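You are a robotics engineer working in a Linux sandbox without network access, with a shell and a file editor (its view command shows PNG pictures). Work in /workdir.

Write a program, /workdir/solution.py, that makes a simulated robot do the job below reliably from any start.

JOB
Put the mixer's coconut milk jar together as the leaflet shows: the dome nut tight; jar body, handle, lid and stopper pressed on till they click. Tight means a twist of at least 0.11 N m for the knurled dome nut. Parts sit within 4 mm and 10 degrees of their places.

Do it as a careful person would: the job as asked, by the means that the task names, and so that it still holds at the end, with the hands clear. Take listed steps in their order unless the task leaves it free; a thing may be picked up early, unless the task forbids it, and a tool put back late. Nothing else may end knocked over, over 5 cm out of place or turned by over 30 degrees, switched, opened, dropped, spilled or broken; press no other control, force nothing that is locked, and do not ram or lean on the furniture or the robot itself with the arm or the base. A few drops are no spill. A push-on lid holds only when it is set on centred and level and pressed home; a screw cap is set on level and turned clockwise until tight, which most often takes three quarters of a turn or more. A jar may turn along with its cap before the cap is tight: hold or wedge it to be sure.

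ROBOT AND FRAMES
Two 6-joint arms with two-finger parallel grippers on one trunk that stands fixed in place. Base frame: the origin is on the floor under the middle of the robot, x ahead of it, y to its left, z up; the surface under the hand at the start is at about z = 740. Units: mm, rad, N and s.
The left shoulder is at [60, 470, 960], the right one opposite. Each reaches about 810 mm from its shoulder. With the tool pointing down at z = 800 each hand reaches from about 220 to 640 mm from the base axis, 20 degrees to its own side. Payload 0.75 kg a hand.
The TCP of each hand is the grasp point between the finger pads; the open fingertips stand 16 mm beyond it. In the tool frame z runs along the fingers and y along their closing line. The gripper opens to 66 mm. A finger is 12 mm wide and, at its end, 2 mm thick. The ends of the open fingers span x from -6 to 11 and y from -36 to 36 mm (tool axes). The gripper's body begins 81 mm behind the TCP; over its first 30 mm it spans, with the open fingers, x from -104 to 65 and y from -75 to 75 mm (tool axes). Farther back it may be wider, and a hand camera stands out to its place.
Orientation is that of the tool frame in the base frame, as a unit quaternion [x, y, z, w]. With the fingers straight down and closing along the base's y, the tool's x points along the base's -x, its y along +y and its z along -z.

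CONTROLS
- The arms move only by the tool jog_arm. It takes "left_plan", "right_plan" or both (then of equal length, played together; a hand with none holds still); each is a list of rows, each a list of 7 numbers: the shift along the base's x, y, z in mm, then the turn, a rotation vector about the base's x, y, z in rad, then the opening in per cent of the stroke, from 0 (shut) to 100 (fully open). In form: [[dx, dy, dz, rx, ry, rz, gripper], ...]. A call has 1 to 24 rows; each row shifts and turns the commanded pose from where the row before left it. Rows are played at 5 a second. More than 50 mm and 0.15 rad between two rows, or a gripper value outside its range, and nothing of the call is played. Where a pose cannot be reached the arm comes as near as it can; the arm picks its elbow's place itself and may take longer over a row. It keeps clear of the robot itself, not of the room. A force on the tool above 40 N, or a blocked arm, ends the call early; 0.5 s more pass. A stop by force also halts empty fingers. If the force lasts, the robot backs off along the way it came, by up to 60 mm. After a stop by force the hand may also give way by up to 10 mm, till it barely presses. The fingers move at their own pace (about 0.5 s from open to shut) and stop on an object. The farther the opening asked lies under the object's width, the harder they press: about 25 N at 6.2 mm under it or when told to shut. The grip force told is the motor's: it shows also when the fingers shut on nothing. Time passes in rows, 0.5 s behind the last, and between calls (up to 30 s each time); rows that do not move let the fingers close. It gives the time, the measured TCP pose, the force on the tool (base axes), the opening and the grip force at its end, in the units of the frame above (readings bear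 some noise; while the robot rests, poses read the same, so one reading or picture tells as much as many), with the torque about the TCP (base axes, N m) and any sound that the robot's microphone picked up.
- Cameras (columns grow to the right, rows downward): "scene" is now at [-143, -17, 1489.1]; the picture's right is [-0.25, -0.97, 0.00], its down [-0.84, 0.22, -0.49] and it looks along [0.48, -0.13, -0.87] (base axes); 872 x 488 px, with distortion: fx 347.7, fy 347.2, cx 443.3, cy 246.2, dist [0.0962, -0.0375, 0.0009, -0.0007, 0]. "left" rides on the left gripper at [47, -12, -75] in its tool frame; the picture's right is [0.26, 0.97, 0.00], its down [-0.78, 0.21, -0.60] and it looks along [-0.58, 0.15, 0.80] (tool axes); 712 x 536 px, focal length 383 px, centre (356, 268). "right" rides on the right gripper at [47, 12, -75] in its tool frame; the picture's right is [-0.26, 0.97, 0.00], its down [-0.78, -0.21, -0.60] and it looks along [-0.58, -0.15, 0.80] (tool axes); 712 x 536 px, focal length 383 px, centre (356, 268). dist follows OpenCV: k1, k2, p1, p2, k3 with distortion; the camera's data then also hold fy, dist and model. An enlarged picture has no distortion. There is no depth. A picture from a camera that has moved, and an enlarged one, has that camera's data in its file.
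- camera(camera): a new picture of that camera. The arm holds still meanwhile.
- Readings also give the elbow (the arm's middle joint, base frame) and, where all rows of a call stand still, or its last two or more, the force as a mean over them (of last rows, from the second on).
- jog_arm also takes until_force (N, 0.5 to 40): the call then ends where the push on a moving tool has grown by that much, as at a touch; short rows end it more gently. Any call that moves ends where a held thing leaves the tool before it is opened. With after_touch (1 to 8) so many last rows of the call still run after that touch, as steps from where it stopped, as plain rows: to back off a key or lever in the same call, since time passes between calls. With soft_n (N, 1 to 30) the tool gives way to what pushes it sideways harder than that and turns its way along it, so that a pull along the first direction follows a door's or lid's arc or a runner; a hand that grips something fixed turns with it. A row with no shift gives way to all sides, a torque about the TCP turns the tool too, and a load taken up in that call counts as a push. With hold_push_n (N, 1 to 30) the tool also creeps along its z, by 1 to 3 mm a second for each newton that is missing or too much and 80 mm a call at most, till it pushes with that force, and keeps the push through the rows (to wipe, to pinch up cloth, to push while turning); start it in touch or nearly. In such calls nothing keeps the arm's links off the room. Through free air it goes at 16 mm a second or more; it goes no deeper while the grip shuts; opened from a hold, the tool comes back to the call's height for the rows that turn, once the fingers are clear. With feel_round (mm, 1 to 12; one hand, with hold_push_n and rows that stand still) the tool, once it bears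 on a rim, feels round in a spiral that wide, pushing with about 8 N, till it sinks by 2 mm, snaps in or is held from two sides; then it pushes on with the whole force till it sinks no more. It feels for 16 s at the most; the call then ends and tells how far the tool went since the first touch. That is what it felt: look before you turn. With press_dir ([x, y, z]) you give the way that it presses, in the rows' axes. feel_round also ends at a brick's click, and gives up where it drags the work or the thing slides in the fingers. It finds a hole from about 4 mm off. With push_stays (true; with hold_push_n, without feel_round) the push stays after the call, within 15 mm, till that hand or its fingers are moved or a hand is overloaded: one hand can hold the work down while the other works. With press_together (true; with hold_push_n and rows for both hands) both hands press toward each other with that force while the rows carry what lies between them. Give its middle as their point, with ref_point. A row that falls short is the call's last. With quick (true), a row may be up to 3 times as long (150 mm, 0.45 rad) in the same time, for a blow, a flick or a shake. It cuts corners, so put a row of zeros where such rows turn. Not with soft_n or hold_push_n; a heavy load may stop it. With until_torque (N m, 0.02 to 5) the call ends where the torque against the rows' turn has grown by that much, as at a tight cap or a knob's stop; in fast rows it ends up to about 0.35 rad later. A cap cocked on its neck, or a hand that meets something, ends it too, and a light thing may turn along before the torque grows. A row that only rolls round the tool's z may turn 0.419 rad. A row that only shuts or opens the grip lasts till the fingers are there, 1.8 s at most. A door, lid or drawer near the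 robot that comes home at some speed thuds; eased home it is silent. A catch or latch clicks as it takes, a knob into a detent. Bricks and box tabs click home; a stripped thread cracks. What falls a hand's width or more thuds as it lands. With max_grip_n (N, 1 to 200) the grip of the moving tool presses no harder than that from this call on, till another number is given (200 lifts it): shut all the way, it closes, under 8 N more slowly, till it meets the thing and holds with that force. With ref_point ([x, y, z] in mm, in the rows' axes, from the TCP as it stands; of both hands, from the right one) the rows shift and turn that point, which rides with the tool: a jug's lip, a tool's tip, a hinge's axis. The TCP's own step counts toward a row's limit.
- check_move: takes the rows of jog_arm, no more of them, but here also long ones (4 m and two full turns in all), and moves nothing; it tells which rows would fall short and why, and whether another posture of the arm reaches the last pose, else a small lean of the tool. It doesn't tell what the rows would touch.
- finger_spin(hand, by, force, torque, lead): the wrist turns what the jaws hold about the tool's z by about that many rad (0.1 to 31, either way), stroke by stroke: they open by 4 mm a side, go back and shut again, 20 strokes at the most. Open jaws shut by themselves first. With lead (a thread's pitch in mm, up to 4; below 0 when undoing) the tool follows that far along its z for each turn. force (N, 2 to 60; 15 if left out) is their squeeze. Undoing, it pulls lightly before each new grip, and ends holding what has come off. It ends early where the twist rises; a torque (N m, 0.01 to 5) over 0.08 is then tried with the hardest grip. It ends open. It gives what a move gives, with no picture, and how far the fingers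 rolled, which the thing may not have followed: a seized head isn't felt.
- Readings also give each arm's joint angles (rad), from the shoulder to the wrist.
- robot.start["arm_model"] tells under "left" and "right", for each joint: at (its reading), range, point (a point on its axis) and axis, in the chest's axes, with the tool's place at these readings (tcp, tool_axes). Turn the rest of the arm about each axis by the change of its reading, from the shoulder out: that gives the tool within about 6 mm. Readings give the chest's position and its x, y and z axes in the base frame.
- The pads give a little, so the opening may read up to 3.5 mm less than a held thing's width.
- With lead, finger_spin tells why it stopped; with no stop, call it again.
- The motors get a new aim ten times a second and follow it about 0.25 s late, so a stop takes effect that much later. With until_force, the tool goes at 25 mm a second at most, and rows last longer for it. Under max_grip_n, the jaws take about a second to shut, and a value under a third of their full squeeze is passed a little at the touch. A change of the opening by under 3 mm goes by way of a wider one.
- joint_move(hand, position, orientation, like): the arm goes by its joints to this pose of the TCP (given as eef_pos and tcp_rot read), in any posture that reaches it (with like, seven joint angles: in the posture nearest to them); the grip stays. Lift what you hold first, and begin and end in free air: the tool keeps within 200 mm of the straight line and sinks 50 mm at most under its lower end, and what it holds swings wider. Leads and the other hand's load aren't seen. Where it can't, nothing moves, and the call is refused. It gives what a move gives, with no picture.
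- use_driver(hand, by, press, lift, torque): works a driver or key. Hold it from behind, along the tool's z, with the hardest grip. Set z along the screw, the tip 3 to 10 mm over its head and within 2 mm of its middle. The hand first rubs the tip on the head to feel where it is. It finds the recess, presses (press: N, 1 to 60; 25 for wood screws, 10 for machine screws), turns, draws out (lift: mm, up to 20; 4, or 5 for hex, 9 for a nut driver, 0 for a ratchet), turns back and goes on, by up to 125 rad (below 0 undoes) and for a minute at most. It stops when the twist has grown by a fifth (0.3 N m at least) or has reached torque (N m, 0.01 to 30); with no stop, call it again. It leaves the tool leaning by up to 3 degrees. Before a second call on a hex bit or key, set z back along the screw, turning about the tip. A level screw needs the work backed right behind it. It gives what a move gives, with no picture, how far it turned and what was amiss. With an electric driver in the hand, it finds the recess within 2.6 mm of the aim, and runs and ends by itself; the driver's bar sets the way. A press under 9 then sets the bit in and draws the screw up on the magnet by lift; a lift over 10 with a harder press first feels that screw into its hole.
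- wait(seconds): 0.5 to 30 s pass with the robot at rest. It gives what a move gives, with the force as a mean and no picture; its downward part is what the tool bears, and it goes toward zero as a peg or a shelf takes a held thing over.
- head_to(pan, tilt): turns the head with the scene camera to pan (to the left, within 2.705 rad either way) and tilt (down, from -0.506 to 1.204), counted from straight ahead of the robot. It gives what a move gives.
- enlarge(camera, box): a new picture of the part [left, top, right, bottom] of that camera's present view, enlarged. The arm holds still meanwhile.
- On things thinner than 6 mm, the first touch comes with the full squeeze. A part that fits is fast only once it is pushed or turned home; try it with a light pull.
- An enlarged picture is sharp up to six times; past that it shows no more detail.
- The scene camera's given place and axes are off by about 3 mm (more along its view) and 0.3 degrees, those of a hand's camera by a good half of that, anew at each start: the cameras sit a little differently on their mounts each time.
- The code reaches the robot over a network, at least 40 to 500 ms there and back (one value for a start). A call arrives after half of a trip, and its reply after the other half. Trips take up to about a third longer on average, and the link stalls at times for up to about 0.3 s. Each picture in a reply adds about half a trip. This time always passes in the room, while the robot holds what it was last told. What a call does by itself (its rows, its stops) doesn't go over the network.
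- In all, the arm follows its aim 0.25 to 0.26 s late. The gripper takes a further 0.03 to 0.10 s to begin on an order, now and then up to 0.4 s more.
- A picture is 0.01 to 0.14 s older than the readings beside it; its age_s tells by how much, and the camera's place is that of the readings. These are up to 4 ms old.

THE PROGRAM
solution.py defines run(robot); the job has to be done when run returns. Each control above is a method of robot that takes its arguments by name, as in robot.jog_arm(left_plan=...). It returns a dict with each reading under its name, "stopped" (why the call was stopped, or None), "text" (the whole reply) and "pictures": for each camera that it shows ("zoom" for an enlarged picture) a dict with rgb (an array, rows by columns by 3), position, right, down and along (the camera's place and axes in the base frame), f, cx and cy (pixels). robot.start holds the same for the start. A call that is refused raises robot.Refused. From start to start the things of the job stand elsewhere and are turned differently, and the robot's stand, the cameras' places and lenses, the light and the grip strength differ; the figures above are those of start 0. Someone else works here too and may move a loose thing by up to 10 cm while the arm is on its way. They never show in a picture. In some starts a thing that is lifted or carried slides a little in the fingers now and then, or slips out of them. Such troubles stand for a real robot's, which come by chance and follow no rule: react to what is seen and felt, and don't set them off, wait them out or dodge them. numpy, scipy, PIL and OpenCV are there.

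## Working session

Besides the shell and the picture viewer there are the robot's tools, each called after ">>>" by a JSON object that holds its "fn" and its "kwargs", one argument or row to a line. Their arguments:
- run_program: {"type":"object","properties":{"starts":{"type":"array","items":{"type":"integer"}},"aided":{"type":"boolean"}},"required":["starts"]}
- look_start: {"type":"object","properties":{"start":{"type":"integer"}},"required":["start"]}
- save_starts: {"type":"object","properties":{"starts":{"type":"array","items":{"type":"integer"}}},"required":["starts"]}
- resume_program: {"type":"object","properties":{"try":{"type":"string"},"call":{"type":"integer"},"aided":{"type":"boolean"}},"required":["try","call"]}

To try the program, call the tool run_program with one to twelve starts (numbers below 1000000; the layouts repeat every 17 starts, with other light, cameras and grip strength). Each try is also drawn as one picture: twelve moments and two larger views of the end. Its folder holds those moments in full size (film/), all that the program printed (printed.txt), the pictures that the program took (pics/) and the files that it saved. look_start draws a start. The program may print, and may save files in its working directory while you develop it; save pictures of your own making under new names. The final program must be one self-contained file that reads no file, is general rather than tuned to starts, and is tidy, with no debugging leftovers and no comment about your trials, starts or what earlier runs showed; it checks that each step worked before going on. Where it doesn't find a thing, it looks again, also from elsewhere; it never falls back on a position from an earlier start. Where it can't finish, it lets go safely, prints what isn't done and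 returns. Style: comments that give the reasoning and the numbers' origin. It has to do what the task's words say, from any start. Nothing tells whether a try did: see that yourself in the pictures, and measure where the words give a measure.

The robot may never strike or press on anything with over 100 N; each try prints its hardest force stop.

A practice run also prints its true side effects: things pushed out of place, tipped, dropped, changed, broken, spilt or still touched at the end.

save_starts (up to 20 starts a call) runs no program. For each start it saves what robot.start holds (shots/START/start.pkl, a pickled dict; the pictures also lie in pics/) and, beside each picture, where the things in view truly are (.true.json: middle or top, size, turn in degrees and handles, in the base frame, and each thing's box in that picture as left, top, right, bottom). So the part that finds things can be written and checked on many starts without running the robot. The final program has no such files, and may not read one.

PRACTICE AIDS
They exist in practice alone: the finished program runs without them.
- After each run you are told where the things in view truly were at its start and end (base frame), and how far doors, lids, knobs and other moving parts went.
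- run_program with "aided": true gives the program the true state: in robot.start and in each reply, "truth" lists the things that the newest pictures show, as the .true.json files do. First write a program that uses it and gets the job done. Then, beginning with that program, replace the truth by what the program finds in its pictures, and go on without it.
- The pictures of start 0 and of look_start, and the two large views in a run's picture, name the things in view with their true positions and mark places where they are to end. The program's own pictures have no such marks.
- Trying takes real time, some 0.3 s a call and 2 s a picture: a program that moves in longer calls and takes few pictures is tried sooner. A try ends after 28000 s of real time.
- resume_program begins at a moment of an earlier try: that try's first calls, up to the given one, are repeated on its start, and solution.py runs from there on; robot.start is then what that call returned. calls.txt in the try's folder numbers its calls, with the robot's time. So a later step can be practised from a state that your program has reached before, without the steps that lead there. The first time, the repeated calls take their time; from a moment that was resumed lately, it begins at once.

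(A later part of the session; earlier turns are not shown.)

```bash
cd /workdir/dev; cat s70_work.py
```

```text
# ---------------------------------------------------------------------------
# Handling: look, take, carry, set down.
# ---------------------------------------------------------------------------
# The stretch of table on which the things may lie, and the head's pan and tilt that show it.
WORK_AREA = np.array([(x, y, z) for x in (200, 730) for y in (-700, 460) for z in (TABLE_Z, TABLE_Z + 120)])
HEAD_PAN, HEAD_TILT = -0.13, 0.85


def swivel(camera, picture, shift):
    """Turn a camera so that what it should see moves by shift pixels."""
    camera.pose = camera.pose @ pose(R=rot(np.array([shift[1], -shift[0], 0]) / picture.f))


def ball(centre, radius):
    return centre + radius * np.vstack([np.eye(3), -np.eye(3)])


class Handler:
    def __init__(self, robot):
        self.link, self.scene = Link(robot), Scene()
        self.arms = self.link.arms
        self.link.turn_head(HEAD_PAN, HEAD_TILT)

    # ----- looking

    def hands(self):
        return [thing for arm in self.arms for thing in arm.solids()]

    def align_head(self, picture):
        """The hands' pictures have the last word on where things are: fit the head's own place to them."""
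        head, hiding = self.link.head, self.scene.known() + self.hands()
        fixed = [part for part in self.scene.known() if isinstance(part.carriers()[-1], Part) and part.name != "leaflet"]
        if fixed:
            swivel(head, picture, best_shift(picture, fixed, hiding, 0.012 * picture.f)[0])
            fit([picture], fixed, hiding, {head: (head.pose, spread(4, 0.1))}, (8, 5, 3))

    def survey(self):
        """With both hands out of the way, find out from the head what lies where."""
        for arm in self.arms:
            self.park(arm)
        picture = self.link.mosaic(WORK_AREA, (3, 2))
        self.align_head(picture)
        self.scene.survey(picture)

    def look(self, arm, close=None, seek=None, head=False):
        """Fit the hand's pose and all things in view to its camera's picture; tells how well each agrees.

        close is a part to enlarge as well (with head, also from there); seek one that may be 14 mm off.
        """
        scene, camera = self.scene, arm.camera
        pictures = [self.link.picture(arm)]
        if close is not None:
            pictures.append(self.link.close_up(arm, close.centre() + 1.25 * (close.cloud() - close.centre())))
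        wide, prior = pictures[0], arm.camera_prior()
        things, hiding = scene.known(), scene.known() + self.hands()
        variances = np.diag(prior[1])
        doubt = 2.2 * wide.f * np.sqrt(variances[3:].max() + variances[:3].max() / 200 ** 2)
        if doubt > 14:
            swivel(camera, wide, best_shift(wide, [t for t in things if camera not in t.carriers()], hiding, min(doubt, 60))[0])
        counts = np.bincount(Edges(wide, things, hiding).owner, minlength=len(things))
        if head:
            pictures.append(self.link.close_up(None, ball(close.centre(), close.radius + 30)))
            self.align_head(pictures[-1])
            counts += np.bincount(Edges(pictures[-1], things, hiding).owner, minlength=len(things))
        things = [thing for thing, count in zip(things, counts) if count > 3 or thing is seek]
        priors = {c: (c.pose, c.spread) for thing in things for c in thing.carriers() if isinstance(c, Part)}
        priors[camera] = prior
        shares, spreads = fit([wide], things, hiding, priors, (30, 20, 12, 7, 4, 3) if doubt > 14 else (14, 8, 4, 3))
        if seek is not None:
            middle = seek.centre()
            shift, _ = best_shift(wide, scene.group(seek), hiding, 14 * wide.f / norm(middle - camera.pose[:3, 3]))
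            found = shifted(seek.world(), wide.point_at(wide.pixel_of(middle) + shift, middle[2]) - middle)
            seek.pose = seek.pose @ inv(seek.world()) @ found
            priors[seek] = (seek.pose, seek.spread)
        if head:
            priors[self.link.head] = (self.link.head.pose, spread(2, 0.05))
        if seek is not None or close is not None:
            shares, spreads = fit(pictures, things, hiding, priors, (16, 10, 6, 4, 3) if head else (8, 5, 3))
        arm.learn(prior, spreads[camera])
        self.pictures = pictures
        return shares

    @staticmethod
    def expect(shares, part):
        """Raise a setback if enough of a part should show, and does not."""
        share, count = shares.get(part, (1, 0))
        if count > 12 and share < 0.7 * part.least_share:
            raise Setback("the %s is not where it was" % part.name)

    def colours(self, picture, wide, without):
        colours = Colours(picture, wide)
        for thing in self.scene.known() + self.hands():
            if without not in thing.carriers():
                colours.explain(thing)
        return colours

    def view(self, target, distance, without=()):
        """Bring an empty hand's camera to bear on a point; gives that arm."""
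        arm, q = viewpoint(self.scene, [arm for arm in self.arms if arm.hold is None], target, distance, without)
        arm.opening = STROKE
        self.travel(arm, q)
        self.look(arm)
        return arm

    def inspect(self, part):
        """From the head alone it is hard to tell how a part lies: judge that anew, from close by as well."""
        if part.pose is None:
            self.hunt(part)
        place = part.centre()
        arm = self.view(place, 165 + part.radius, self.scene.group(part))
        around = ball(place, 1.2 * part.radius + 18)
        wide, near, far = self.link.picture(arm), self.link.close_up(arm, around), self.link.close_up(None, around)
        self.align_head(far)
        self.scene.search(part, self.colours(near, wide, part), far, self.hands())
        if part.pose is None:
            part.refuted.append(place)
            raise Setback("the %s is not where it was" % part.name)
        part.refuted = []

    def hunt(self, part):
        """The head cannot see a part: look for it with the hands' cameras, all over the table."""
        for y, x in ((y, x) for y in (-120, 80, -320, 260, -520) for x in (540, 340)):
            try:
                wide = self.link.picture(self.view(np.array([x, y, TABLE_Z]), 330))
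            except Setback:
                continue
            self.scene.search(part, self.colours(wide, wide, part), hands=self.hands())
            if part.pose is not None:
                return
        raise Setback("the %s is nowhere to be seen" % part.name)

    # ----- moving

    def park(self, arm):
        """Take a hand out of the other's way and out of the head camera's view."""
        goal = inverse(arm.side, pose([250, -490 * arm.side - 30, 1060], TOOL_DOWN))
        if np.abs(arm.q - goal)[:3].max() > 0.1:
            arm.follow(plan_route(self.scene, arm, goal))

    def travel(self, arm, goal):
        for other in self.arms:
            if other is not arm:
                self.park(other)
        arm.follow(plan_route(self.scene, arm, goal))

    @staticmethod
    def aim(arm, goal, point, tolerance):
        """Bring a point of the tool frame to within tolerance mm of its place, seen from above."""
        for _ in range(4):
            here = apply(arm.tool, point)
            miss, step = apply(goal, point) - here, step_between(arm.tool, goal)
            if norm(miss[:2]) > 3.5 or abs(miss[2]) > 2.5 or norm(step[3:5]) > 2.5 * DEG:
                arm.line(goal)
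            elif norm(miss[:2]) > tolerance or abs(step[5]) > 1.5 * DEG:
                arm.nudge(here, miss, step[5])
            else:
                break

    def take(self, move):
        arm, part = move.arm, move.part

        def above(height):
            return backed(part.world() @ move.grip, height)

        arm.opening = move.opening
        self.travel(arm, facing(arm.side, raised(arm.side, arm.joints_for(above(40)), 70), part.centre()))
        self.expect(self.look(arm, close=part, seek=part), part)
        arm.line(above(30))
        self.expect(self.look(arm), part)
        self.aim(arm, above(30), PAD, 1.5)
        arm.line(above(0), pace=12)
        self.expect(self.look(arm), part)
        self.aim(arm, above(0), PAD, 0.8)
        arm.grip(0)
        # The pads give, and the body's flaring wall reads wider than it is.
        if not max(move.width - 4, 0.7) < arm.width < move.width + 5:
            arm.grip(move.opening)
            raise Setback("the fingers missed the " + part.name)
        part.ride_with(arm.camera)
        # It may slide a little in the pads, and swivel about them.
        from_pad = lever(part.pose[:3, 3] - apply(inv(arm.mount), PAD))
        part.spread, arm.hold = from_pad @ spread(1.5, 2.5) @ from_pad.T, move
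        arm.line(shifted(arm.tool, EZ * move.lift), pace=15)
        self.check_hold(arm)

    def check_hold(self, arm):
        """Measure how a part sits in the fingers; if it has slid, try its likely new places."""
        part = arm.hold.part
        # The hand's own camera sees too little of these to tell their tilt.
        before, head = part.pose, part.name in ("body", "handle", "lid")
        shares = self.look(arm, close=part, head=head)
        if shares.get(part, (0, 0))[0] < part.least_share + 0.2:
            pictures, results = self.pictures[::2], [(shares.get(part, (0, 0))[0] + 0.12, part.pose)]
            pad = inv(arm.mount) @ pose(PAD)
            for x, z, turn in np.ndindex(3, 3, 3):
                part.pose = pad @ pose(5.0 * np.array([x - 1, 0, z - 1]), rot(EY * (turn - 1) * 12 * DEG)) @ inv(pad) @ before
                found, _ = fit(pictures, [part], self.scene.known() + self.hands(), {part: (part.pose, part.spread)}, (14, 8, 4, 3))
                results.append((overall(found), part.pose))
            part.pose = max(results, key=lambda result: result[0])[1]
            if part.pose is not results[0][1]:
                shares = self.look(arm, close=part, head=head)
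        self.expect(shares, part)
        return shares

    @staticmethod
    def tool_for(arm, goal):
        """The tool pose that puts the held part at the goal pose."""
        return goal @ inv(arm.hold.part.world()) @ arm.tool

    def let_go(self, arm):
        """Ease off any push, open the fingers a little and draw them back."""
        move = arm.hold
        arm.follow([arm.q], free=False)
        move.part.ride_with(None)
        arm.hold = None
        arm.grip(move.release)
        self.back_off(arm)

    @staticmethod
    def back_off(arm):
        arm.line(backed(arm.tool, 30), pace=15)
        arm.follow(arm.swing(arm.q, raised(arm.side, arm.q, 40)))

    def set_down(self, move):
        arm, part = move.arm, move.part
        self.check_hold(arm)
        arm.line(self.tool_for(arm, shifted(move.goal, -EZ * 1.5)), pace=6, free=False)
        self.let_go(arm)
        self.scene.settle(part, arm.camera.pose[:3, 3])

    def fetch(self, part, goals, goal_costs=0.0, fitting=True):
        """Get a part in hand and over one of the goals, setting it down for a new grip where need be; gives the last Move."""
        for _ in range(6):
            held = any(arm.hold for arm in self.arms)
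            if not held and not self.scene.is_pegged(part):
                self.inspect(part)
            move, _ = Planner(self.scene, self.arms, part).plan(goals(), goal_costs, fitting)
            arm = move.arm
            if held:
                arm.hold = move
            else:
                self.take(move)
            self.travel(arm, arm.joints_for(self.tool_for(arm, shifted(move.goal, EZ * move.drop))))
            if move.final:
                return move
            self.set_down(move)
        raise Setback("the %s will not lie so that a hand can take it" % part.name)

    def recover(self):
        """After a setback: get the hands clear, then see anew what lies where."""
        for arm in self.arms:
            if arm.hold is not None and arm.width < max(arm.hold.width - 6, 0.7):
                arm.hold.part.pose = arm.hold.part.rides_with = arm.hold = None
            if arm.tool[2, 3] < TABLE_Z + 260:
                if arm.hold is None:
                    self.back_off(arm)
                else:
                    part = arm.hold.part
                    rise = Room(self.scene, self.scene.group(part)).rise_to_clear(part.cloud())
                    arm.line(shifted(arm.tool, EZ * max(rise + 15, 15)), pace=10)
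        self.survey()
```

```bash
cd /workdir/dev; cat s45_scene.py; cat s42_parts.py
```

```text
# ---------------------------------------------------------------------------
# The scene: what lies where. A thing is searched for in two stages: its
# surface is laid over the picture's colours at many poses, and the best few of
# those are fitted to the edges, which decide.
# ---------------------------------------------------------------------------
class Colours:
    """For each material and pixel of a picture: how much the pixel speaks for (+1) or against (-1) it."""

    def __init__(self, picture, wide=None):
        """wide is the whole view of the same camera, where picture is a close-up."""
        self.picture, self.shrink = picture, max(1, round(picture.f / 700))
        features = cv2.resize(picture.features, None, fx=1 / self.shrink, fy=1 / self.shrink, interpolation=cv2.INTER_AREA)
        # The table's green sets the white balance; nothing else is short of both red and blue.
        samples = cv2.GaussianBlur((wide or picture).features, (0, 0), 1.5)[::3, ::3].reshape(-1, 3)
        samples = samples[(samples[:, 1] < -0.07) & (samples[:, 2] < 0.02) & (samples[:, 1] + samples[:, 2] < -0.22)]
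        features = cv2.GaussianBlur(features, (0, 0), 0.8) - (np.median(samples, axis=0) if len(samples) > 100 else [1.9, -0.2, -0.13])
        self.like = np.array([np.exp(-0.5 * np.sum(((features - c) / s) ** 2, axis=2)) for c, s in zip(COLOURS, COLOUR_SPREADS)])
        green = cv2.morphologyEx((self.like[GREEN] > 0.3).astype(np.uint8), cv2.MORPH_OPEN, np.ones((7, 7)))
        self.table = np.full_like(green, wide is not None)
        if green.any():
            cv2.fillConvexPoly(self.table, cv2.convexHull(cv2.findNonZero(green)), 1)
        self.board, self.explained = np.zeros_like(green), np.zeros_like(green)

    def pixels(self, points):
        """Row and column of each point, and whether it falls in the picture."""
        pixels = np.round((self.picture.pixel_of(points) + 0.5) / self.shrink - 0.5).astype(np.int32)
        kept = np.clip(pixels, 0, np.array(self.table.shape[::-1]) - 1)
        return kept[..., 1], kept[..., 0], np.all(kept == pixels, axis=-1)

    def explain(self, thing):
        """A thing has been found: its pixels are no evidence for another."""
        for solid in thing.solids:
            points = apply(thing.world(), solid.surface(4 if solid.radius < 100 else 8)[0])
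            points = points[apply(inv(self.picture.camera.pose), points)[:, 2] > 30]
            pixels = (self.picture.pixel_of(points) / self.shrink).astype(np.int32)
            if thing.name in ("gasket", "foot"):
                # Something may lie inside these.
                cv2.polylines(self.explained, list(pixels[:, None].repeat(2, axis=1)), False, 1, 3)
            elif len(pixels):
                cv2.fillConvexPoly(self.board if solid.material == WOOD else self.explained, cv2.convexHull(pixels), 1)

    def weigh(self):
        ground = np.where(self.board > 0, self.like[WOOD], self.like[GREEN])
        gains = (self.like - ground - 0.03) / (self.like + ground + 0.03)
        # Steel may mirror the ground, and other things lie on the boards.
        gains[STEEL] = np.maximum(gains[STEEL], np.where(ground < 0.05, 0.3, -0.15) - self.like[[BLUE, RED]].sum(axis=0))
        gains[WOOD] = np.maximum(gains[WOOD], 0.3 - 3 * ground).clip(-1)
        self.gains = np.where((self.explained > 0) | (self.table == 0), -0.05, gains).astype(np.float32)
        self.clutter = (self.like[[GREEN, WOOD]].max(axis=0) < 0.05) & (self.explained == 0)


# Large and plain things come first: what they explain cannot mislead the search for the others.
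SEARCH_ORDER = ("leaflet", "large board", "small board", "foot", "lid", "gasket", "sleeve", "body", "handle", *PEGS, "stopper", "nut")


class Scene:
    def __init__(self):
        self.parts = {name: Part(name) for name in SHAPES}
        self.boards = [self.parts["large board"], self.parts["small board"]]

    def __getitem__(self, name):
        return self.parts[name]

    def known(self):
        return [part for part in self.parts.values() if all(carrier.pose is not None for carrier in part.carriers())]

    def group(self, part):
        """A part and those that have been put on it."""
        return [part] + [other for other in self.parts.values() if other.rides_with is part]

    def ground(self, points, margin=0.0):
        """The height of the table, or of a board (grown by margin), under each point."""
        level = np.full(np.shape(points)[:-1], TABLE_Z)
        for board in self.boards:
            if board.pose is not None:
                local = np.abs(apply(inv(board.pose), points)[..., :2])
                level[np.all(local < board.points[:, :2].max(axis=0) + margin, axis=-1)] = TABLE_Z + BOARD_TOP
        return level

    def rest(self, part, eye):
        """One view tells a thing's distance poorly: slide it along the line of sight till it touches the ground."""
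        sight = unit(part.centre() - eye)
        slides = np.arange(-40, 40, 0.25)
        cloud = part.cloud()
        low = cloud[cloud[:, 2] < cloud[:, 2].min() + BOARD_TOP + 1]
        slid = low[::len(low) // 300 + 1] + slides[:, None, None] * sight
        gap = (slid[..., 2] - self.ground(slid, -2)).min(axis=1)
        part.pose = shifted(part.pose, sight * slides[np.argmax(gap < 0.1) if gap.min() < 0.1 else -1])

    def proposals(self, part, colours, up):
        """The poses, best first, at which a thing resting this way up covers pixels of its own colours."""
        picture, eye, gains = colours.picture, colours.picture.camera.pose[:3, 3], colours.gains
        group = self.group(part)
        frames = [np.eye(4)] + [rider.pose for rider in group[1:]]
        points = np.vstack([apply(T, p.points) for T, p in zip(frames, group)])
        normals = np.vstack([p.normals @ T[:3, :3].T for T, p in zip(frames, group)])
        materials = np.concatenate([p.materials for p in group])
        areas = np.linalg.norm(normals, axis=1)
        picks = np.random.default_rng(0).choice(len(points), 360, p=areas / areas.sum())
        stride = float(np.clip(part.radius / 9, 3, 16))
        spots = np.stack(np.meshgrid(np.arange(180, 800, stride), np.arange(-800, 560, stride), TABLE_Z), axis=-1).reshape(-1, 3)
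        spots[:, 2] = TABLE_Z if part.name in FURNITURE else self.ground(spots)
        # Only spots near some pixels of the thing's main colour are worth trying.
        signs = cv2.morphologyEx((gains[np.bincount(materials, areas).argmax()] > 0.4).astype(np.uint8), cv2.MORPH_OPEN, np.ones((3, 3)))
        off_sign = cv2.distanceTransform(1 - signs, cv2.DIST_L2, 3) * colours.shrink / picture.f
        R = turn_between(up, EZ)
        spots[:, 2] += R[2] @ part.middle - (points @ R[2]).min()
        rows, columns, inside = colours.pixels(spots)
        spots = spots[(inside | (part.name == "leaflet")) & (
            off_sign[rows, columns] * np.linalg.norm(spots - eye, axis=1) < part.radius * (0.9 if part.name == "gasket" else 0.4))]
        period, found = max(p.period for p in group) if abs(up[2]) == 1 else 2 * np.pi, []
        # A thing must also end where it should: there is ground all round it, or in front of the leaflet.
        sideways, circle = unit(np.cross(spots - eye, EZ)), turns(EZ, np.arange(24) * 15 * DEG)[:, :, 0]
        halo = 1.2 * part.radius * (circle[:, :1] * sideways[:, None] + circle[:, 1:2] * unit(np.cross(spots - eye, sideways))[:, None])
        apron = np.array([(x, y, 0) for x in np.linspace(-200, 200, 12) for y in (-12, -30)]) - part.middle
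        for yaw in np.arange(0, max(period, 1e-3) * (len(spots) > 0), (6 if part.name in FURNITURE else 15) * DEG):
            R = rot(EZ * yaw) @ turn_between(up, EZ)
            facing = unit(eye - spots) @ (unit(normals[picks]) @ R.T).T
            seen = np.flatnonzero(facing.max(axis=0) > 0.1)
            weights = np.maximum(facing[:, seen[:160]], 0) * len(seen) / len(seen[:160]) / len(picks)
            rows, columns, inside = colours.pixels(spots[:, None] + (points[picks[seen[:160]]] - part.middle) @ R.T)
            merits = np.sum(weights * inside * gains[materials[picks[seen[:160]]], rows, columns], axis=1)
            if part not in self.boards:
                rows, columns, _ = colours.pixels(spots[:, None] + (apron @ R.T if part.name == "leaflet" else halo))
                merits *= (1 - 0.9 * colours.clutter[rows, columns].mean(axis=1)) ** 2
            for _ in range(4):
                best = merits.argmax()
                found.append((merits[best], pose(spots[best] - R @ part.middle, R)))
                merits[np.linalg.norm(spots - spots[best], axis=1) < 0.5 * part.radius] = -1
        chosen = []
        for merit, T in sorted(found, key=lambda pair: -pair[0]):
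            if merit > 0 and len(chosen) < 6 and not any(self._alike(part, T, other) for _, other in chosen):
                chosen.append((merit, T))
        return chosen

    @staticmethod
    def _alike(part, A, B):
        turn = norm(step_between(A, B)[3:]) if part.period else angle_between(A[:3, 2], B[:3, 2])
        return norm(apply(A, part.middle) - apply(B, part.middle)) < 0.5 * part.radius and turn < 35 * DEG

    def refine(self, part, picture, others, within, resting=True):
        """Fit a thing that is within so many mm of its pose; tells the share of its edges that agree."""
        eye, group = picture.camera.pose[:3, 3], self.group(part)
        scale, reach = picture.f / norm(part.centre() - eye), min(within / 1.5, 14)
        level = part.name in FURNITURE or not resting
        shift, _ = best_shift(picture, group, others, within * scale)
        part.pose = shifted(part.pose, picture.point_at(picture.pixel_of(part.centre()) + shift, part.centre()[2]) - part.centre())
        for widths in ((0.7 * reach, 0.5 * reach), (0.4 * reach, 0.25 * reach, 2 / scale)):
            sight = unit(part.centre() - eye)
            prior = spread((reach, reach, 0.01 if level else reach), (0.01, 0.01, 10) if level else (7, 7, 20))
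            if not level:
                prior[:3, :3] -= (reach ** 2 - 2.0 ** 2) * np.outer(sight, sight)
            shares, _ = fit([picture], group, others, {part: (part.pose, prior)}, np.maximum(np.array(widths) * scale, 2.5))
            if not level:
                self.rest(part, eye)
        return overall(shares)

    def find_turn(self, part, picture):
        """Lugs and socket are small beside the round rest: try all turns, judged by their edges alone."""
        group, start, results = self.group(part), part.pose, []
        marks = [Thing(member.name, [solid for solid in member.solids if isinstance(solid, Hull)], np.eye(4), member)
                 for member in group if member.name in ("foot", "body", "handle")]
        period = max(PERIODS[mark.name] for mark in marks)
        for yaw in np.arange(-period / 2, period / 2, 3 * DEG):
            part.pose = start @ pose(R=rot(EZ * yaw))
            shares = agreement([Edges(picture, marks, self.known(), 4.0)], marks)
            results.append((sum((share - 0.4) * count for share, count in shares.values()), yaw))
        part.pose = start @ pose(R=rot(EZ * max(results)[1]))

    def search(self, part, colours, second=None, hands=()):
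        """Find a thing anywhere in a picture; a second one from elsewhere helps to judge. Its pose is None if it is not there."""
        colours.weigh()
        picture, believed, part.pose = colours.picture, part.pose, None
        others, (upright, *lying) = self.known() + list(hands), [self.proposals(part, colours, up) for up in part.ups]
        candidates = upright + [candidate for found in lying for candidate in found[:3]]
        if part in self.boards:
            candidates += [(merit, T @ pose(R=rot(EZ * np.pi))) for merit, T in upright[:2]]
        top, results = max([merit for merit, _ in candidates], default=1), []
        for merit, part.pose in candidates + [(top, believed)] * (believed is not None):
            if merit < 0.4 * top:
                continue
            if part.pose is not believed or second is None:
                # The body's wall mirrors the ground, which leads its colour proposals astray.
                share = self.refine(part, picture, others, max(part.radius * (0.5 if part.name == "body" else 0.25), 6))
            if second is not None:
                shares, _ = fit([picture, second], self.group(part), others, {part: (part.pose, spread(5, 7))}, (20, 14, 9, 6, 4, 3))
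                share = overall(shares)
            if not any(norm(part.centre() - place) < 10 for place in part.refuted):
                # From afar, some parts look much the same upside down; upright is likelier.
                hunch = 0.3 * merit / top + 0.15 * (part.pose[2, 2] > 0.8)
                results.append((share + hunch * (1 if second is None else 0.3), share, part.pose))
        _, share, T = max(results, key=lambda result: result[0], default=(0, 0, None))
        part.pose = T if share > part.least_share else None
        if part.pose is not None:
            self.settle(part, picture.camera.pose[:3, 3])
            if part.name in ("foot", "body"):
                self.find_turn(part, picture)
        return results

    def settle(self, part, eye):
        """A thing that lies nearly flat on level ground lies quite flat: that fixes its height and tilt."""
        part.spread, sight = spread(3, 7), unit(part.centre() - eye)
        part.spread[:3, :3] += 7.0 ** 2 * np.outer(sight, sight)
        up = max(part.ups, key=lambda direction: part.pose[2, :3] @ direction)
        cloud = part.cloud()
        low = cloud[cloud[:, 2] < cloud[:, 2].min() + 9]
        ground = np.r_[self.ground(low, 6), self.ground(low, -6)]
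        if part.name in FURNITURE:
            part.spread = spread((3, 3, 0.1), (0.05, 0.05, 2))
        elif np.abs(up).max() == 1 and part.pose[2, :3] @ up > np.cos(6 * DEG) and np.ptp(ground) == 0 and low[:, 2].min() < ground[0] + 12:
            R = turn_between(part.pose[:3, :3] @ up, EZ) @ part.pose[:3, :3]
            part.pose = pose(part.centre() - R @ part.middle, R)
            part.pose[2, 3] += ground[0] - part.cloud()[:, 2].min()
            part.spread = spread((3, 3, 0.2), (0.2, 0.2, 6))

    def is_pegged(self, part):
        board = self["small board"]
        return (part.name in PEGS and part.pose is not None and board.pose is not None
                and norm(apply(board.pose, [*PEGS[part.name], PEG_SHOULDER]) - part.pose[:3, 3]) < 8 and part.pose[2, 2] > 0.95)

    def on_peg(self, part, picture):
        """Is one of the small parts on its peg? Its pose is set accordingly."""
        board = self["small board"]
        if board.pose is not None:
            part.pose = board.pose @ pose([*PEGS[part.name], PEG_SHOULDER])
            part.spread = spread((2, 2, 0.2), (0.5, 0.5, 6))
            # The peg itself must not pass for the part, so the colour has to fit, too.
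            if self.refine(part, picture, self.known(), 3.0, resting=False) > part.least_share:
                return True
        part.pose = None
        return False

    def survey(self, picture):
        """Check all loose things against a picture of the table, and search for those that are not where they were."""
        colours = Colours(picture)
        loose = [self[name] for name in SEARCH_ORDER if self[name].rides_with is None]
        for part in loose:
            if part.pose is not None:
                if self.refine(part, picture, self.known(), 10.0, resting=False) > part.least_share + 0.1:
                    for member in self.group(part):
                        colours.explain(member)
                else:
                    part.pose = None
        for part in (part for part in loose if part.pose is None):
            if part.name not in PEGS or not self.on_peg(part, picture):
                self.search(part, colours)
            for member in self.group(part) if part.pose is not None else []:
                colours.explain(member)


# ---------------------------------------------------------------------------
# The parts, each in its own frame: z up as it sits in the jar, origin in the
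# middle of its underside. All sizes were measured in the cameras' pictures.
# ---------------------------------------------------------------------------
def beater(arms):
    """A hub with a square hole, and wire loops that point at the hole's sides."""
    hub = ring(STEEL, 3.8, 9.25, 0, 8)
    hub.crease[[0, 3]] = False
    loop = [(8.2, -3.1)] + [(24.1 + 4.2 * np.cos(a), 4.2 * np.sin(a)) for a in np.linspace(-90, 90, 5) * DEG] + [(8.2, 3.1)]
    wires = []
    for k in range(arms):
        corners = np.c_[loop, np.full(len(loop), 4.0)] @ rot(EZ * 2 * np.pi * k / arms).T
        wires += [wire(STEEL, a, b, 1.5) for a, b in zip(corners, corners[1:])]
    return [hub] + wires


def peg(at, radius):
    return Lathe(BROWN, [(0, 12), (8.3, 12), (8.3, 19), (radius, 19), (radius, 27), (0, 27)], at)


PEGS = {"bush": (-75, -100), "spacer": (-75, -35), "four-armed beater": (55, -100), "two-armed beater": (55, -20)}
BOARD_TOP, PEG_SHOULDER = 12.0, 19.0
SHAPES = {
    "foot": [Lathe(BLUE, [(0, 0), (51.8, 0), (54.7, 30), (54.7, 46), (48.7, 46), (47.2, 44.5), (47.2, 30), (0, 30)]),
             ring(STEEL, 0, 37, 30, 30.8), ring(STEEL, 0, 10.6, 30.8, 33.5),
             box(STEEL, (-3.4, 3.4), (-3.4, 3.4), (33.5, 66.3)),
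             Lathe(STEEL, [(0, 66.3), (2.9, 66.3), (2.9, 77), (1.9, 78), (0, 78)])]
    + [box(BLUE, (48, 66), (-7.7, 7.7), (12.6, 29.3), 2, k * np.pi / 2) for k in range(4)],
    "bush": [Lathe(BLACK, [(6.3, 0), (12, 0), (12.5, 0.5), (12.5, 8.5), (12, 9), (6.3, 9), (5.8, 8.5), (5.8, 0.5)])],
    "four-armed beater": beater(4),
    "spacer": [ring(BRASS, 5.4, 9.35, 0, 8)],
    "two-armed beater": beater(2),
    "nut": [Lathe(STEEL, [(0, 12), (3.5, 12), (3.5, 0), (11.6, 0), (12.3, 1.5), (12.3, 14), (11, 18), (6, 19.6), (0, 20)])],
    "gasket": [ring(RED, 39.2, 46.2, 0, 8)],
    "sleeve": [ring(WHITE, 34, 37.2, 88.4, 98), ring(STEEL, 35.5, 36.5, 8, 88.4), ring(STEEL, 34, 37.2, 0, 8)],
    "body": [Lathe(STEEL, [(43.4, 0), (45.8, 0), (59.3, 103.8), (58.3, 105), (57, 105)]),
             box(BLUE, (56, 65), (-10.7, 10.7), (66.1, 85.7), 0.5), box(BLUE, (75.8, 79.3), (-10.7, 10.7), (66.1, 85.7), 0.5),
             box(BLUE, (60, 79.3), (-10.7, -7.3), (66.1, 85.7), 0.5), box(BLUE, (60, 79.3), (7.3, 10.7), (66.1, 85.7), 0.5)],
    "handle": [box(BLUE, (35.7, 51.2), (-10.6, 10.6), (7, 86), 4.4), box(WHITE, (34, 52), (-10.7, 10.7), (0, 7.7), 2),
               box(BLUE, (0, 45), (-9.8, 9.8), (72.4, 86), 3.6), box(BLUE, (1, 11), (-7.1, 7.1), (54.5, 73.6), 0.5)],
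    "lid": [Lathe(WHITE, [(13.3, 0), (55, 0), (55, 8.7), (61, 8.7), (61, 11.8), (18.8, 12.8), (13.3, 12.8)]),
            ring(BLUE, 13.3, 18.8, 12.8, 30)],
    "stopper": [Lathe(WHITE, [(0, 0), (11, 0), (13, 2.5), (13, 10.4), (19, 10.4), (19, 14), (17, 16.2), (9.8, 16.2),
                              (9.8, 30.5), (8.3, 32), (0, 32)])],
    "small board": [box(WOOD, (-120, 120), (-150, 150), (0, BOARD_TOP), 2.7)]
    + [peg(at, 2.8 if "beater" in name else 4) for name, at in PEGS.items()],
    "large board": [box(WOOD, (-135, 135), (-150, 150), (0, BOARD_TOP), 2.7),
                    box(BROWN, (44.6, 70.6), (-97.9, -72.9), (BOARD_TOP, 96), 0.5)],
    "leaflet": [Hull(WHITE, [(x, y + d, z) for x in (-210, 210) for y, z in ((0, 0), (122, 265)) for d in (0, 1)])],
}
FURNITURE = ("large board", "small board", "leaflet")
# The turn about z after which a part looks the same; the others are round.
PERIODS = {"foot": np.pi / 2, "four-armed beater": np.pi / 2, "two-armed beater": np.pi,
           "body": 2 * np.pi, "handle": 2 * np.pi, **dict.fromkeys(FURNITURE, 2 * np.pi)}
REVERSIBLE = ("bush", "four-armed beater", "spacer", "two-armed beater", "gasket")
# Besides upright, a part can rest on these faces of its hull: the direction in it that then points up.
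RESTS = {"bush": [EX], "spacer": [EX], "nut": [EX, -EZ], "sleeve": [EX, -EZ], "body": [(0, 1, -0.13), -EZ],
         "lid": [-EZ, (0.4, 0, -0.92)], "stopper": [(0.86, 0, -0.51), (0.79, 0, 0.61), -EZ],
         "handle": [EY, -EY, (0.86, 0, 0.51), -EX, -EZ]}
# Those of its rests on which a part is steady enough to be set down for a new grip.
SET_DOWN = {"nut": [EZ, EX], "stopper": [EZ, (0.87, 0, -0.49)], "handle": [EY, -EY, (0.86, 0, 0.51)],
            "bush": [EZ], "sleeve": [EZ, EX]}


def finger(side):
    """One finger in the tool frame, shut: a wedge-shaped blade and the boss it hangs from."""
    blade = [(x, y, 16.7) for x in (8.6, -1.7) for y in (0, 0.5)]
    blade += [(-28.6, 7.3, -60), (22, 4.7, -45), (-20, 28, -60), (20.5, 28.7, -45)]
    boss = [(19.3 + 11.7 * np.cos(a), y, -55 + 11.7 * np.sin(a)) for a in np.arange(0, 121, 30) * DEG for y in (7, 25)]
    boss += [(x, y, -75) for x in (31, -5) for y in (9, 25)]
    return [Hull(FINGER, np.array(corners) * [1, side, 1]) for corners in (blade, boss)]


FINGERS = {side: finger(side) for side in (1, -1)}
# The rail, motor, bracket, camera and wrist in the tool frame, measured in the head camera's pictures.
HAND_BOXES = (((-20, 22), (-75, 75), (-104, -81)), ((-44, 20), (-22, 22), (-137, -104)), ((-118, -44), (-27, 27), (-146, -104)),
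              ((22, 65), (-26, 26), (-98, -72)), ((-36, 36), (-36, 36), (-228, -137)))


class Part(Thing):
    """A thing on the table, with a cloud of surface points and the covariance of its pose."""

    def __init__(self, name):
        super().__init__(name, SHAPES[name])
        surfaces = [solid.surface(8 if solid.radius > 100 else 3) for solid in self.solids]
        self.points, self.normals = (np.vstack(column) for column in zip(*surfaces))
        self.materials = np.concatenate([np.full(len(p), s.material) for s, (p, _) in zip(self.solids, surfaces)])
        self.middle = (self.points.min(axis=0) + self.points.max(axis=0)) / 2
        self.radius = float(np.linalg.norm(self.points - self.middle, axis=1).max())
        self.period = PERIODS.get(name, 0)
        self.ups = [EZ] + [unit(up) for up in RESTS.get(name, [])]
        # refuted are places where it seemed to be from afar, but was not.
        self.spread, self.refuted = None, []
        # With fewer of its edges agreeing than this it is not there. The nut's knurl mirrors the ground.
        self.least_share = 0.25 if name == "nut" else 0.35

    def centre(self):
        return apply(self.world(), self.middle)

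    def cloud(self):
        return apply(self.world(), self.points)
```

```bash
cd /workdir/dev; cat s60_plan.py
```

```text
# ---------------------------------------------------------------------------
# Planning: which hand takes a part how, where there is room, and by which way.
# ---------------------------------------------------------------------------
def shell(xs, ys, zs, spacing=10.0):
    """Points on the faces of a box."""
    lines = [np.linspace(low, high, int((high - low) / spacing) + 2) for low, high in (xs, ys, zs)]
    grid = np.stack(np.meshgrid(*lines), axis=-1).reshape(-1, 3)
    return grid[np.any((grid == grid.min(axis=0)) | (grid == grid.max(axis=0)), axis=1)]


def finger_points():
    """Points round one shut finger, from its sections (z, least x, greatest x, thickness)."""
    sections = np.array([(-81, -28, 31, 29), (-52, -28, 31, 29), (-42, -23, 22, 28), (-20, -15, 17, 19), (16.7, -2, 9, 1)])
    rings = []
    for z in (16.7, 13, 9, 5, 0, -6, -13, -20, -28, -36, -44, -52, -61, -71):
        low, high, thickness = (np.interp(z, sections[:, 0], sections[:, k]) for k in (1, 2, 3))
        ring_ = shell((low, high), (0.07 * max(-z, 0), thickness), (z - 99, z + 99), 5.0 if z > -10 else 9.0)
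        rings.append(np.unique(ring_[np.abs(ring_[:, 2] - z) < 98][:, :2], axis=0) @ np.eye(2, 3) + EZ * z)
    return np.vstack(rings)


HAND_POINTS = np.vstack([shell(*spans, spacing) for spans, spacing in zip(HAND_BOXES, (10, 14, 14, 10, 18))])
FINGER_POINTS = finger_points()
HEAD = np.array([-143.0, 0.0, 1490.0])
TOOL_DOWN = np.diag([-1.0, 1.0, -1.0])


def hand_shape(opening):
    """Points on the hand, and the room that each needs: the farther from the fingertips, the less sure its place."""
    finger_ = FINGER_POINTS + EY * opening / 2
    points = np.vstack([finger_, finger_ * [1, -1, 1], HAND_POINTS])
    return points, np.minimum(0.5 + 0.07 * (PAD[2] - points[:, 2]), 9.0)


class Room:
    """Some of the scene's things, as obstacles."""
    AMPLE = 30.0

    def __init__(self, scene, without=(), more=()):
        self.scene = scene
        clouds = [part.cloud()[part.materials != WOOD] for part in scene.known() if part not in without]
        self.points = np.vstack(clouds + list(more) + [np.zeros((1, 3))])
        self.tree = cKDTree(self.points)

    def distance(self, points):
        return np.minimum(self.tree.query(points, distance_upper_bound=self.AMPLE)[0], self.AMPLE)

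    def clearance(self, tool, shape):
        """The room to spare between the obstacles and a shape that rides with the tool, and under it."""
        points, margins = apply(tool, shape[0]), shape[1]
        return np.min(self.distance(points) - margins), np.min(points[:, 2] - self.scene.ground(points) - margins)

    def rise_to_clear(self, cloud):
        """How far something must go straight up to be above all that stands in it or within 12 mm of it."""
        def cells(points):
            return tuple(np.clip((points[:, :2] + [0, 900]) // 4, 0, 449).astype(int).T)

        heights = np.zeros((450, 450), np.float32)
        np.maximum.at(heights, cells(self.points), self.points[:, 2])
        return float(np.max(cv2.dilate(heights, np.ones((7, 7)))[cells(cloud)] - cloud[:, 2]))


class Grips:
    """All the ways to take one part: tool poses in its frame, each with the width held and a cost."""

    def __init__(self, name):
        self.poses, self.widths, self.openings = [], [], []
        round_ = np.arange(0, 360, 15) * DEG
        if name in ("bush", "spacer", "nut", "lid", "stopper"):
            height, width, bite = {"bush": (4.5, 25, 4), "spacer": (4.5, 18.7, 4), "nut": (8, 24.6, 5.5),
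                                   "lid": (22, 37.6, 7), "stopper": (24, 19.6, 5.5)}[name]
            for angle in round_:
                # The nut is turned by rolling the tool, so it belongs on the tool's axis.
                self._add(EZ * height, heading(angle), width, bite, ahead=0.5 if name == "nut" else PAD[0])
        elif "beater" in name:
            four = name.startswith("four")
            for angle in (45, 135, 225, 315) if four else (90, 270):
                self._add(EZ * 4.5, heading(angle * DEG), 25 if four else 18.5, 4, leans=20 if four else 40)
        elif name == "handle":
            for sign in (1, -1):
                self._add((9, 0, 79), sign * EY, 19.6, 5)
                self._add((43.3, 0, 55), sign * EY, 21.2, 7)
                for height in (34, 52):
                    self._add((43.3, 0, height), sign * EX, 15.5, 7, gap=5)
        else:
            # Rings too wide for the gripper are pinched by their wall.
            radius, height, width, bite, flare = {"foot": (51, 39.5, 7.5, 6.5, 0), "gasket": (42.7, 5.5, 7, 2.5, 0),
                                                  "sleeve": (35.6, 90, 3.2, 8, 0), "body": (57, 96, 3, 9, 0.131)}[name]
            for angle in round_:
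                for sign in (1, -1):
                    self._add(radius * heading(angle) + EZ * height, sign * unit(heading(angle) - flare * EZ), width, bite, leans=50)
        self.poses, self.widths = np.array(self.poses), np.array(self.widths)
        # What the hand's camera cannot see of a part, it cannot steer.
        points = Part(name).points[::20]
        seen = np.array([apply(inv(grip @ MOUNTS["right"]), points) for grip in self.poses])
        self.costs = 8 * np.mean(seen[..., 1] < -0.68 * seen[..., 2], axis=1)
        # What a grip costs besides, if the part is to be fitted with it.
        self.fitting_costs = np.zeros(len(self.poses))
        if name == "nut":
            self.fitting_costs[self.poses[:, 2, 2] > -0.999] = np.inf
        elif name == "handle":
            # Only a grip right over the peg can push it home, and from straight above its tilt does not show.
            eye_x = (self.poses @ MOUNTS["right"])[:, 0, 3]
            self.fitting_costs = np.where(self.widths == 19.6, 4.0 * (np.abs(eye_x - 22) < 45), np.inf)

    def _add(self, contact, closing, width, bite, leans=170, ahead=PAD[0], gap=9):
        """Grips that close along one line through the contact, with the fingertips bite mm beyond it."""
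        down = unit(closing * closing[2] - EZ)
        upright = np.c_[np.cross(closing, down), closing, down]
        for R in turns(closing, np.arange(-leans, leans + 1, 10) * DEG) @ upright:
            self.poses.append(pose(contact - R @ [ahead, 0, PAD[2] - bite], R))
            self.widths.append(width)
            self.openings.append(width + 2 * gap)


GRIPS = {name: Grips(name) for name in SHAPES if name not in FURNITURE}


class Move:
    """A plan to take a part from where it lies to a pose with one grip; final if that pose is one of its goals."""

    def __init__(self, arm, part, index, goal, lift, drop, final):
        self.arm, self.part, self.index, self.goal, self.lift, self.drop, self.final = arm, part, index, goal, lift, drop, final
        grips = GRIPS[part.name]
        self.grip, self.width, self.opening = grips.poses[index], grips.widths[index], grips.openings[index]
        self.release = self.width + 10


class Planner:
    """Finds the cheapest chain of moves that brings a part to one of some goal poses.

    Where no grip suits both ends, because the part lies on its side or only the
    other arm reaches it, the chain leads over rests on the table.
    """
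    MOVE_COST = 7.0

    def __init__(self, scene, arms, part):
        self.scene, self.arms, self.part, self.grips = scene, arms, part, GRIPS[part.name]
        group = scene.group(part)
        self.room = Room(scene, without=group)
        self.own = np.vstack([apply(inv(part.world()) @ p.world(), p.points) for p in group])
        self.own_tree = cKDTree(self.own)
        self.shapes = {opening: hand_shape(opening) for opening in {*self.grips.widths, *self.grips.openings}}
        self.fouled, self.checked = {}, {}

    def rise(self, T):
        """How far above a pose the part is free to move sideways."""
        return max(self.room.rise_to_clear(apply(T, self.own)), 12) + 14

    def posture_costs(self, poses, rise, lean_scale):
        """For poses that differ by turn and place only: the cost of each arm and grip, obstacles aside."""
        costs = np.full((len(poses), len(self.arms), len(self.grips.poses)), np.inf, np.float32)
        tools = poses[0] @ self.grips.poses
        lean = np.arccos(np.clip(-tools[:, 2, 2], -1, 1))
        points, margins = self.shapes[max(self.shapes)]
        lowest = (tools[:, 2, :3] @ points.T - margins).min(axis=1) + tools[:, 2, 3]
        ground = min(apply(poses[0], self.own)[:, 2].min(), self.scene.ground(poses[0, :3, 3]))
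        usable = np.flatnonzero((lean < 95 * DEG) & (lowest > ground - 2))
        tools = poses[:, None] @ self.grips.poses[usable]
        above = tools + rise * np.outer(np.eye(4)[2], np.eye(4)[3])
        for k, arm in enumerate(self.arms):
            costs[:, k, usable] = (np.maximum(awkwardness(inverse(arm.side, tools)), 0.7 * awkwardness(inverse(arm.side, above)))
                                   + (lean[usable] / lean_scale) ** 2 + self.grips.costs[usable])
        return costs

    def crowding(self, T, index):
        """What it costs that things are near a hand which comes down to this grip; inf if it would touch."""
        grip, width = self.grips.poses[index], self.grips.widths[index]
        points, margins = shape = self.shapes[self.grips.openings[index]]
        if index not in self.fouled:
            self.fouled[index] = np.min(self.own_tree.query(apply(grip, points), distance_upper_bound=10)[0] - 0.5 * margins) < 1
        tool = T @ grip
        key = ((tool[:3] * [20, 20, 20, 1] + 0.01).round().astype(int).tobytes(), width)
        if key not in self.checked and not self.fouled[index]:
            spare, over_ground = self.room.clearance(tool, shape)
            # The open hand comes and goes along its fingers; the shut one lifts and lowers the part.
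            for other, on_way in ((backed(tool, 14), shape), (backed(tool, 30), shape), (shifted(tool, EZ * 22), self.shapes[width])):
                spare = min(spare, self.room.clearance(other, on_way)[0]) if spare > 0 else spare
            self.checked[key] = np.inf if spare <= 0 or over_ground < -0.3 else (max(8 - spare, 0) / 4) ** 2
        return np.inf if self.fouled[index] else self.checked[key]

    def rests(self):
        """For each way up that the part can be set down: its poses at some roomy sites, turned every way."""
        sites, spare = free_sites(self.scene, self.part.radius, self.scene.group(self.part))
        chosen = []
        for k in np.argsort(0.12 * np.linalg.norm(sites[:, :2] - [340, -40], axis=1) - np.minimum(spare, 60)):
            if len(chosen) < 20 and all(norm(sites[k] - other) > 50 for other in chosen):
                chosen.append(sites[k])
        families = []
        for up in SET_DOWN.get(self.part.name, [EZ]) if chosen else []:
            R = turn_between(up, EZ)
            middle = R @ self.part.middle
            lying = pose([-middle[0], -middle[1], -(self.own @ R[2]).min()], R)
            families.append(np.array([pose(site, yaw) @ lying for site in chosen for yaw in turns(EZ, np.arange(12) * 30 * DEG)]))
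        return families

    def plan(self, goals, goal_costs=0.0, fitting=True):
        """The first Move of the cheapest chain, and that chain's cost. fitting is false where the goals are on the table."""
        poses = np.array([self.part.world()] + list(goals))
        ends = len(poses)
        costs = np.concatenate([self.posture_costs(poses[:1], self.rise(poses[0]), 26 * DEG),
                                self.posture_costs(poses[1:], self.rise(poses[1]), (20 if fitting else 26) * DEG)])
        costs[1:] += self.grips.fitting_costs if fitting else 0
        costs[costs > 25] = np.inf
        values = np.r_[np.inf, np.ones(ends - 1) * goal_costs]
        for node, index in zip(*np.nonzero(np.isfinite(costs).any(axis=1))):
            costs[node, :, index] += self.crowding(poses[node], index)
        for k, arm in enumerate(self.arms):
            if arm.hold is not None and arm.hold.part is self.part:
                costs[0] = np.inf
                costs[0, k, arm.hold.index] = 0
        chain, cost = self._cheapest(costs, values)
        if cost > 2 * self.MOVE_COST + np.min(values):
            families = self.rests()
            poses = np.concatenate([poses] + families)
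            costs = np.concatenate([costs] + [self.posture_costs(family, 30, 26 * DEG) for family in families])
            values, done = np.r_[values, np.full(len(poses) - ends, np.inf)], set()
            for _ in range(400):
                chain, cost = self._cheapest(costs, values)
                unchecked = {(node, index) for a, _, index, b in chain for node in (a, b) if node >= ends} - done
                if not unchecked:
                    break
                for node, index in unchecked:
                    crowding = self.crowding(poses[node], index)
                    costs[slice(None) if self.fouled[index] else node, :, index] += crowding
                done |= unchecked
        if not chain:
            raise Setback("no hand has a way to bring the %s to its place" % self.part.name)
        self.chain = [(self.arms[k].name, poses[a], poses[b], index) for a, k, index, b in chain]
        _, k, index, node = chain[0]
        return Move(self.arms[k], self.part, index, poses[node], self.rise(poses[0]), self.rise(poses[node]), node < ends), cost

    def _cheapest(self, costs, values):
        """Work back from the goals, a move at a time; gives (from, arm, grip, to) for each move from pose 0."""
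        flat, rounds, best = costs.reshape(len(costs), -1), [], ([], np.inf)
        for _ in range(4):
            if best[1] < (len(rounds) + 1) * self.MOVE_COST:
                break
            landing = flat + values[:, None].astype(np.float32)
            taking = flat + landing.min(axis=0)
            rounds.append((taking.argmin(axis=1), landing.argmin(axis=0)))
            values = taking.min(axis=1) + self.MOVE_COST
            if values[0] < best[1]:
                chain, node = [], 0
                for holds, targets in rounds[::-1]:
                    chain.append((node, *divmod(holds[node], costs.shape[2]), targets[holds[node]]))
                    node = chain[-1][-1]
                best = (chain, values[0])
        return best


def plan_route(scene, arm, goal):
    """Joint angles, row by row, to a goal posture: as low as leaves the hand and its load 20 mm of room."""
    load = scene.group(arm.hold.part) if arm.hold else []
    room, (points, margins) = Room(scene, without=load), hand_shape(arm.width)
    for part in load:
        cloud = apply(inv(arm.tool), part.cloud()[::len(part.points) // 400 + 1])
        points, margins = np.vstack([points, cloud]), np.r_[margins, np.full(len(cloud), 2.0)]

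    def spare(q):
        return min(room.clearance(forward(arm.side, q + arm.error[:6]), (points, margins)))

    ends = [arm.q, goal]
    heights, spares = [forward(arm.side, q)[2, 3] for q in ends], [spare(q) for q in ends]
    best = (-np.inf, None)
    for level in min(heights) + np.array([0, 20, 45, 75, 110, 150, 200, 260]):
        corners = [ends[0]] + [raised(arm.side, q, level - z) for q, z in zip(ends, heights)] + [ends[1]]
        legs = [arm.swing(a, b) for a, b in zip(corners, corners[1:])]
        path = np.array([arm.q] + [q for leg in legs for q in leg])
        fine = np.array([a + (b - a) * share for a, b in zip(path, path[1:]) for share in (0.33, 0.67, 1)])
        # Near its ends a way cannot have more room than they have.
        places = np.array([forward(arm.side, q)[:3, 3] for q in fine])
        needed = np.min([np.full(len(fine), 20.0)] + [
            s - 4 + 0.15 * np.linalg.norm(places - forward(arm.side, q)[:3, 3], axis=1) for q, s in zip(ends, spares)], axis=0)
        worst = min(spare(q) - need for q, need in zip(fine, needed))
        if worst > best[0] + 1:
            best = (worst, path[1:])
        if worst >= 0:
            break
    if best[0] < -14:
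        raise Setback("there is no free way for the %s arm" % arm.name)
    return best[1]


def free_sites(scene, radius, without, spacing=15.0):
    """Places on the table or a board where a disc would lie flat, with each one's distance to the nearest thing."""
    grid = np.stack(np.meshgrid(np.arange(235 + radius, 620, spacing), np.arange(-480, 330, spacing), 0.0), axis=-1).reshape(-1, 3)
    rim = grid[:, None] + (radius + 8) * turns(EZ, np.arange(24) * 15 * DEG)[:, :, 0]
    grid[:, 2] = scene.ground(grid)
    flat = np.all(scene.ground(rim) == grid[:, 2:], axis=1)
    spare = cKDTree(Room(scene, without).points[:, :2]).query(grid[:, :2])[0] - radius
    keep = flat & (spare > 10)
    return grid[keep], spare[keep]


def best_posture(scene, arms, tools_for, costs, opening, spare):
    """Of the tool poses that tools_for gives for each arm, the cheapest with room to spare; as (arm, joint angles)."""
    room, shape, options = Room(scene), hand_shape(opening), []
    for arm in arms:
        tools = tools_for(arm)
        qs = inverse(arm.side, tools)
        sums = costs + awkwardness(qs) + 0.1 * np.abs(qs - arm.q).sum(axis=1) + 2 * (1 + tools[:, 2, 2])
        options += [option for option in zip(sums, [arm] * len(qs), qs, tools) if np.isfinite(option[0])]
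    for _, arm, q, tool in sorted(options, key=lambda option: option[0]):
        if min(room.clearance(tool, shape)) > spare:
            return arm, q
    raise Setback("no free hand can get there")


def viewpoint(scene, arms, target, distance, without=()):
    """An arm and a posture from which its camera sees a point, and from another side than the head does."""
    sights = (turns(EZ, np.arange(12) * 30 * DEG)[:, None] @ turns(EY, np.array([15, 30, 45]) * DEG) @ -EZ).reshape(-1, 3)
    room, cameras, costs = Room(scene, without), [], []
    for sight in sights:
        hidden = np.mean(room.distance(target - np.outer(np.arange(30, distance, 10), sight)) < 15)
        for roll in turns(EZ, np.arange(12) * 30 * DEG):
            # The target is put 8 degrees above the picture's middle, clear of the fingers.
            cameras.append(pose(target - distance * sight, turn_between(EZ, sight) @ roll @ rot(-EX * 8 * DEG)))
            costs.append(20 * hidden + 2 * max(sight @ unit(target - HEAD), 0.6))
    return best_posture(scene, arms, lambda arm: np.array(cameras) @ inv(arm.mount), np.array(costs), STROKE, 20)


def upright_over(scene, arms, point, opening):
    """An arm and a posture with the fingertips at a point and level. The more a hand leans, the less surely it pushes straight down."""
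    leans = np.tile(np.arange(-30, 31, 10), 24)
    Rs = turns(EZ, np.repeat(np.arange(24) * 15 * DEG, 7)) @ turns(EY, leans * DEG) @ TOOL_DOWN
    tools = np.array([pose(point - R @ PAD, R) for R in Rs])
    return best_posture(scene, arms, lambda arm: tools, (leans / 8) ** 2, opening, 8)
```

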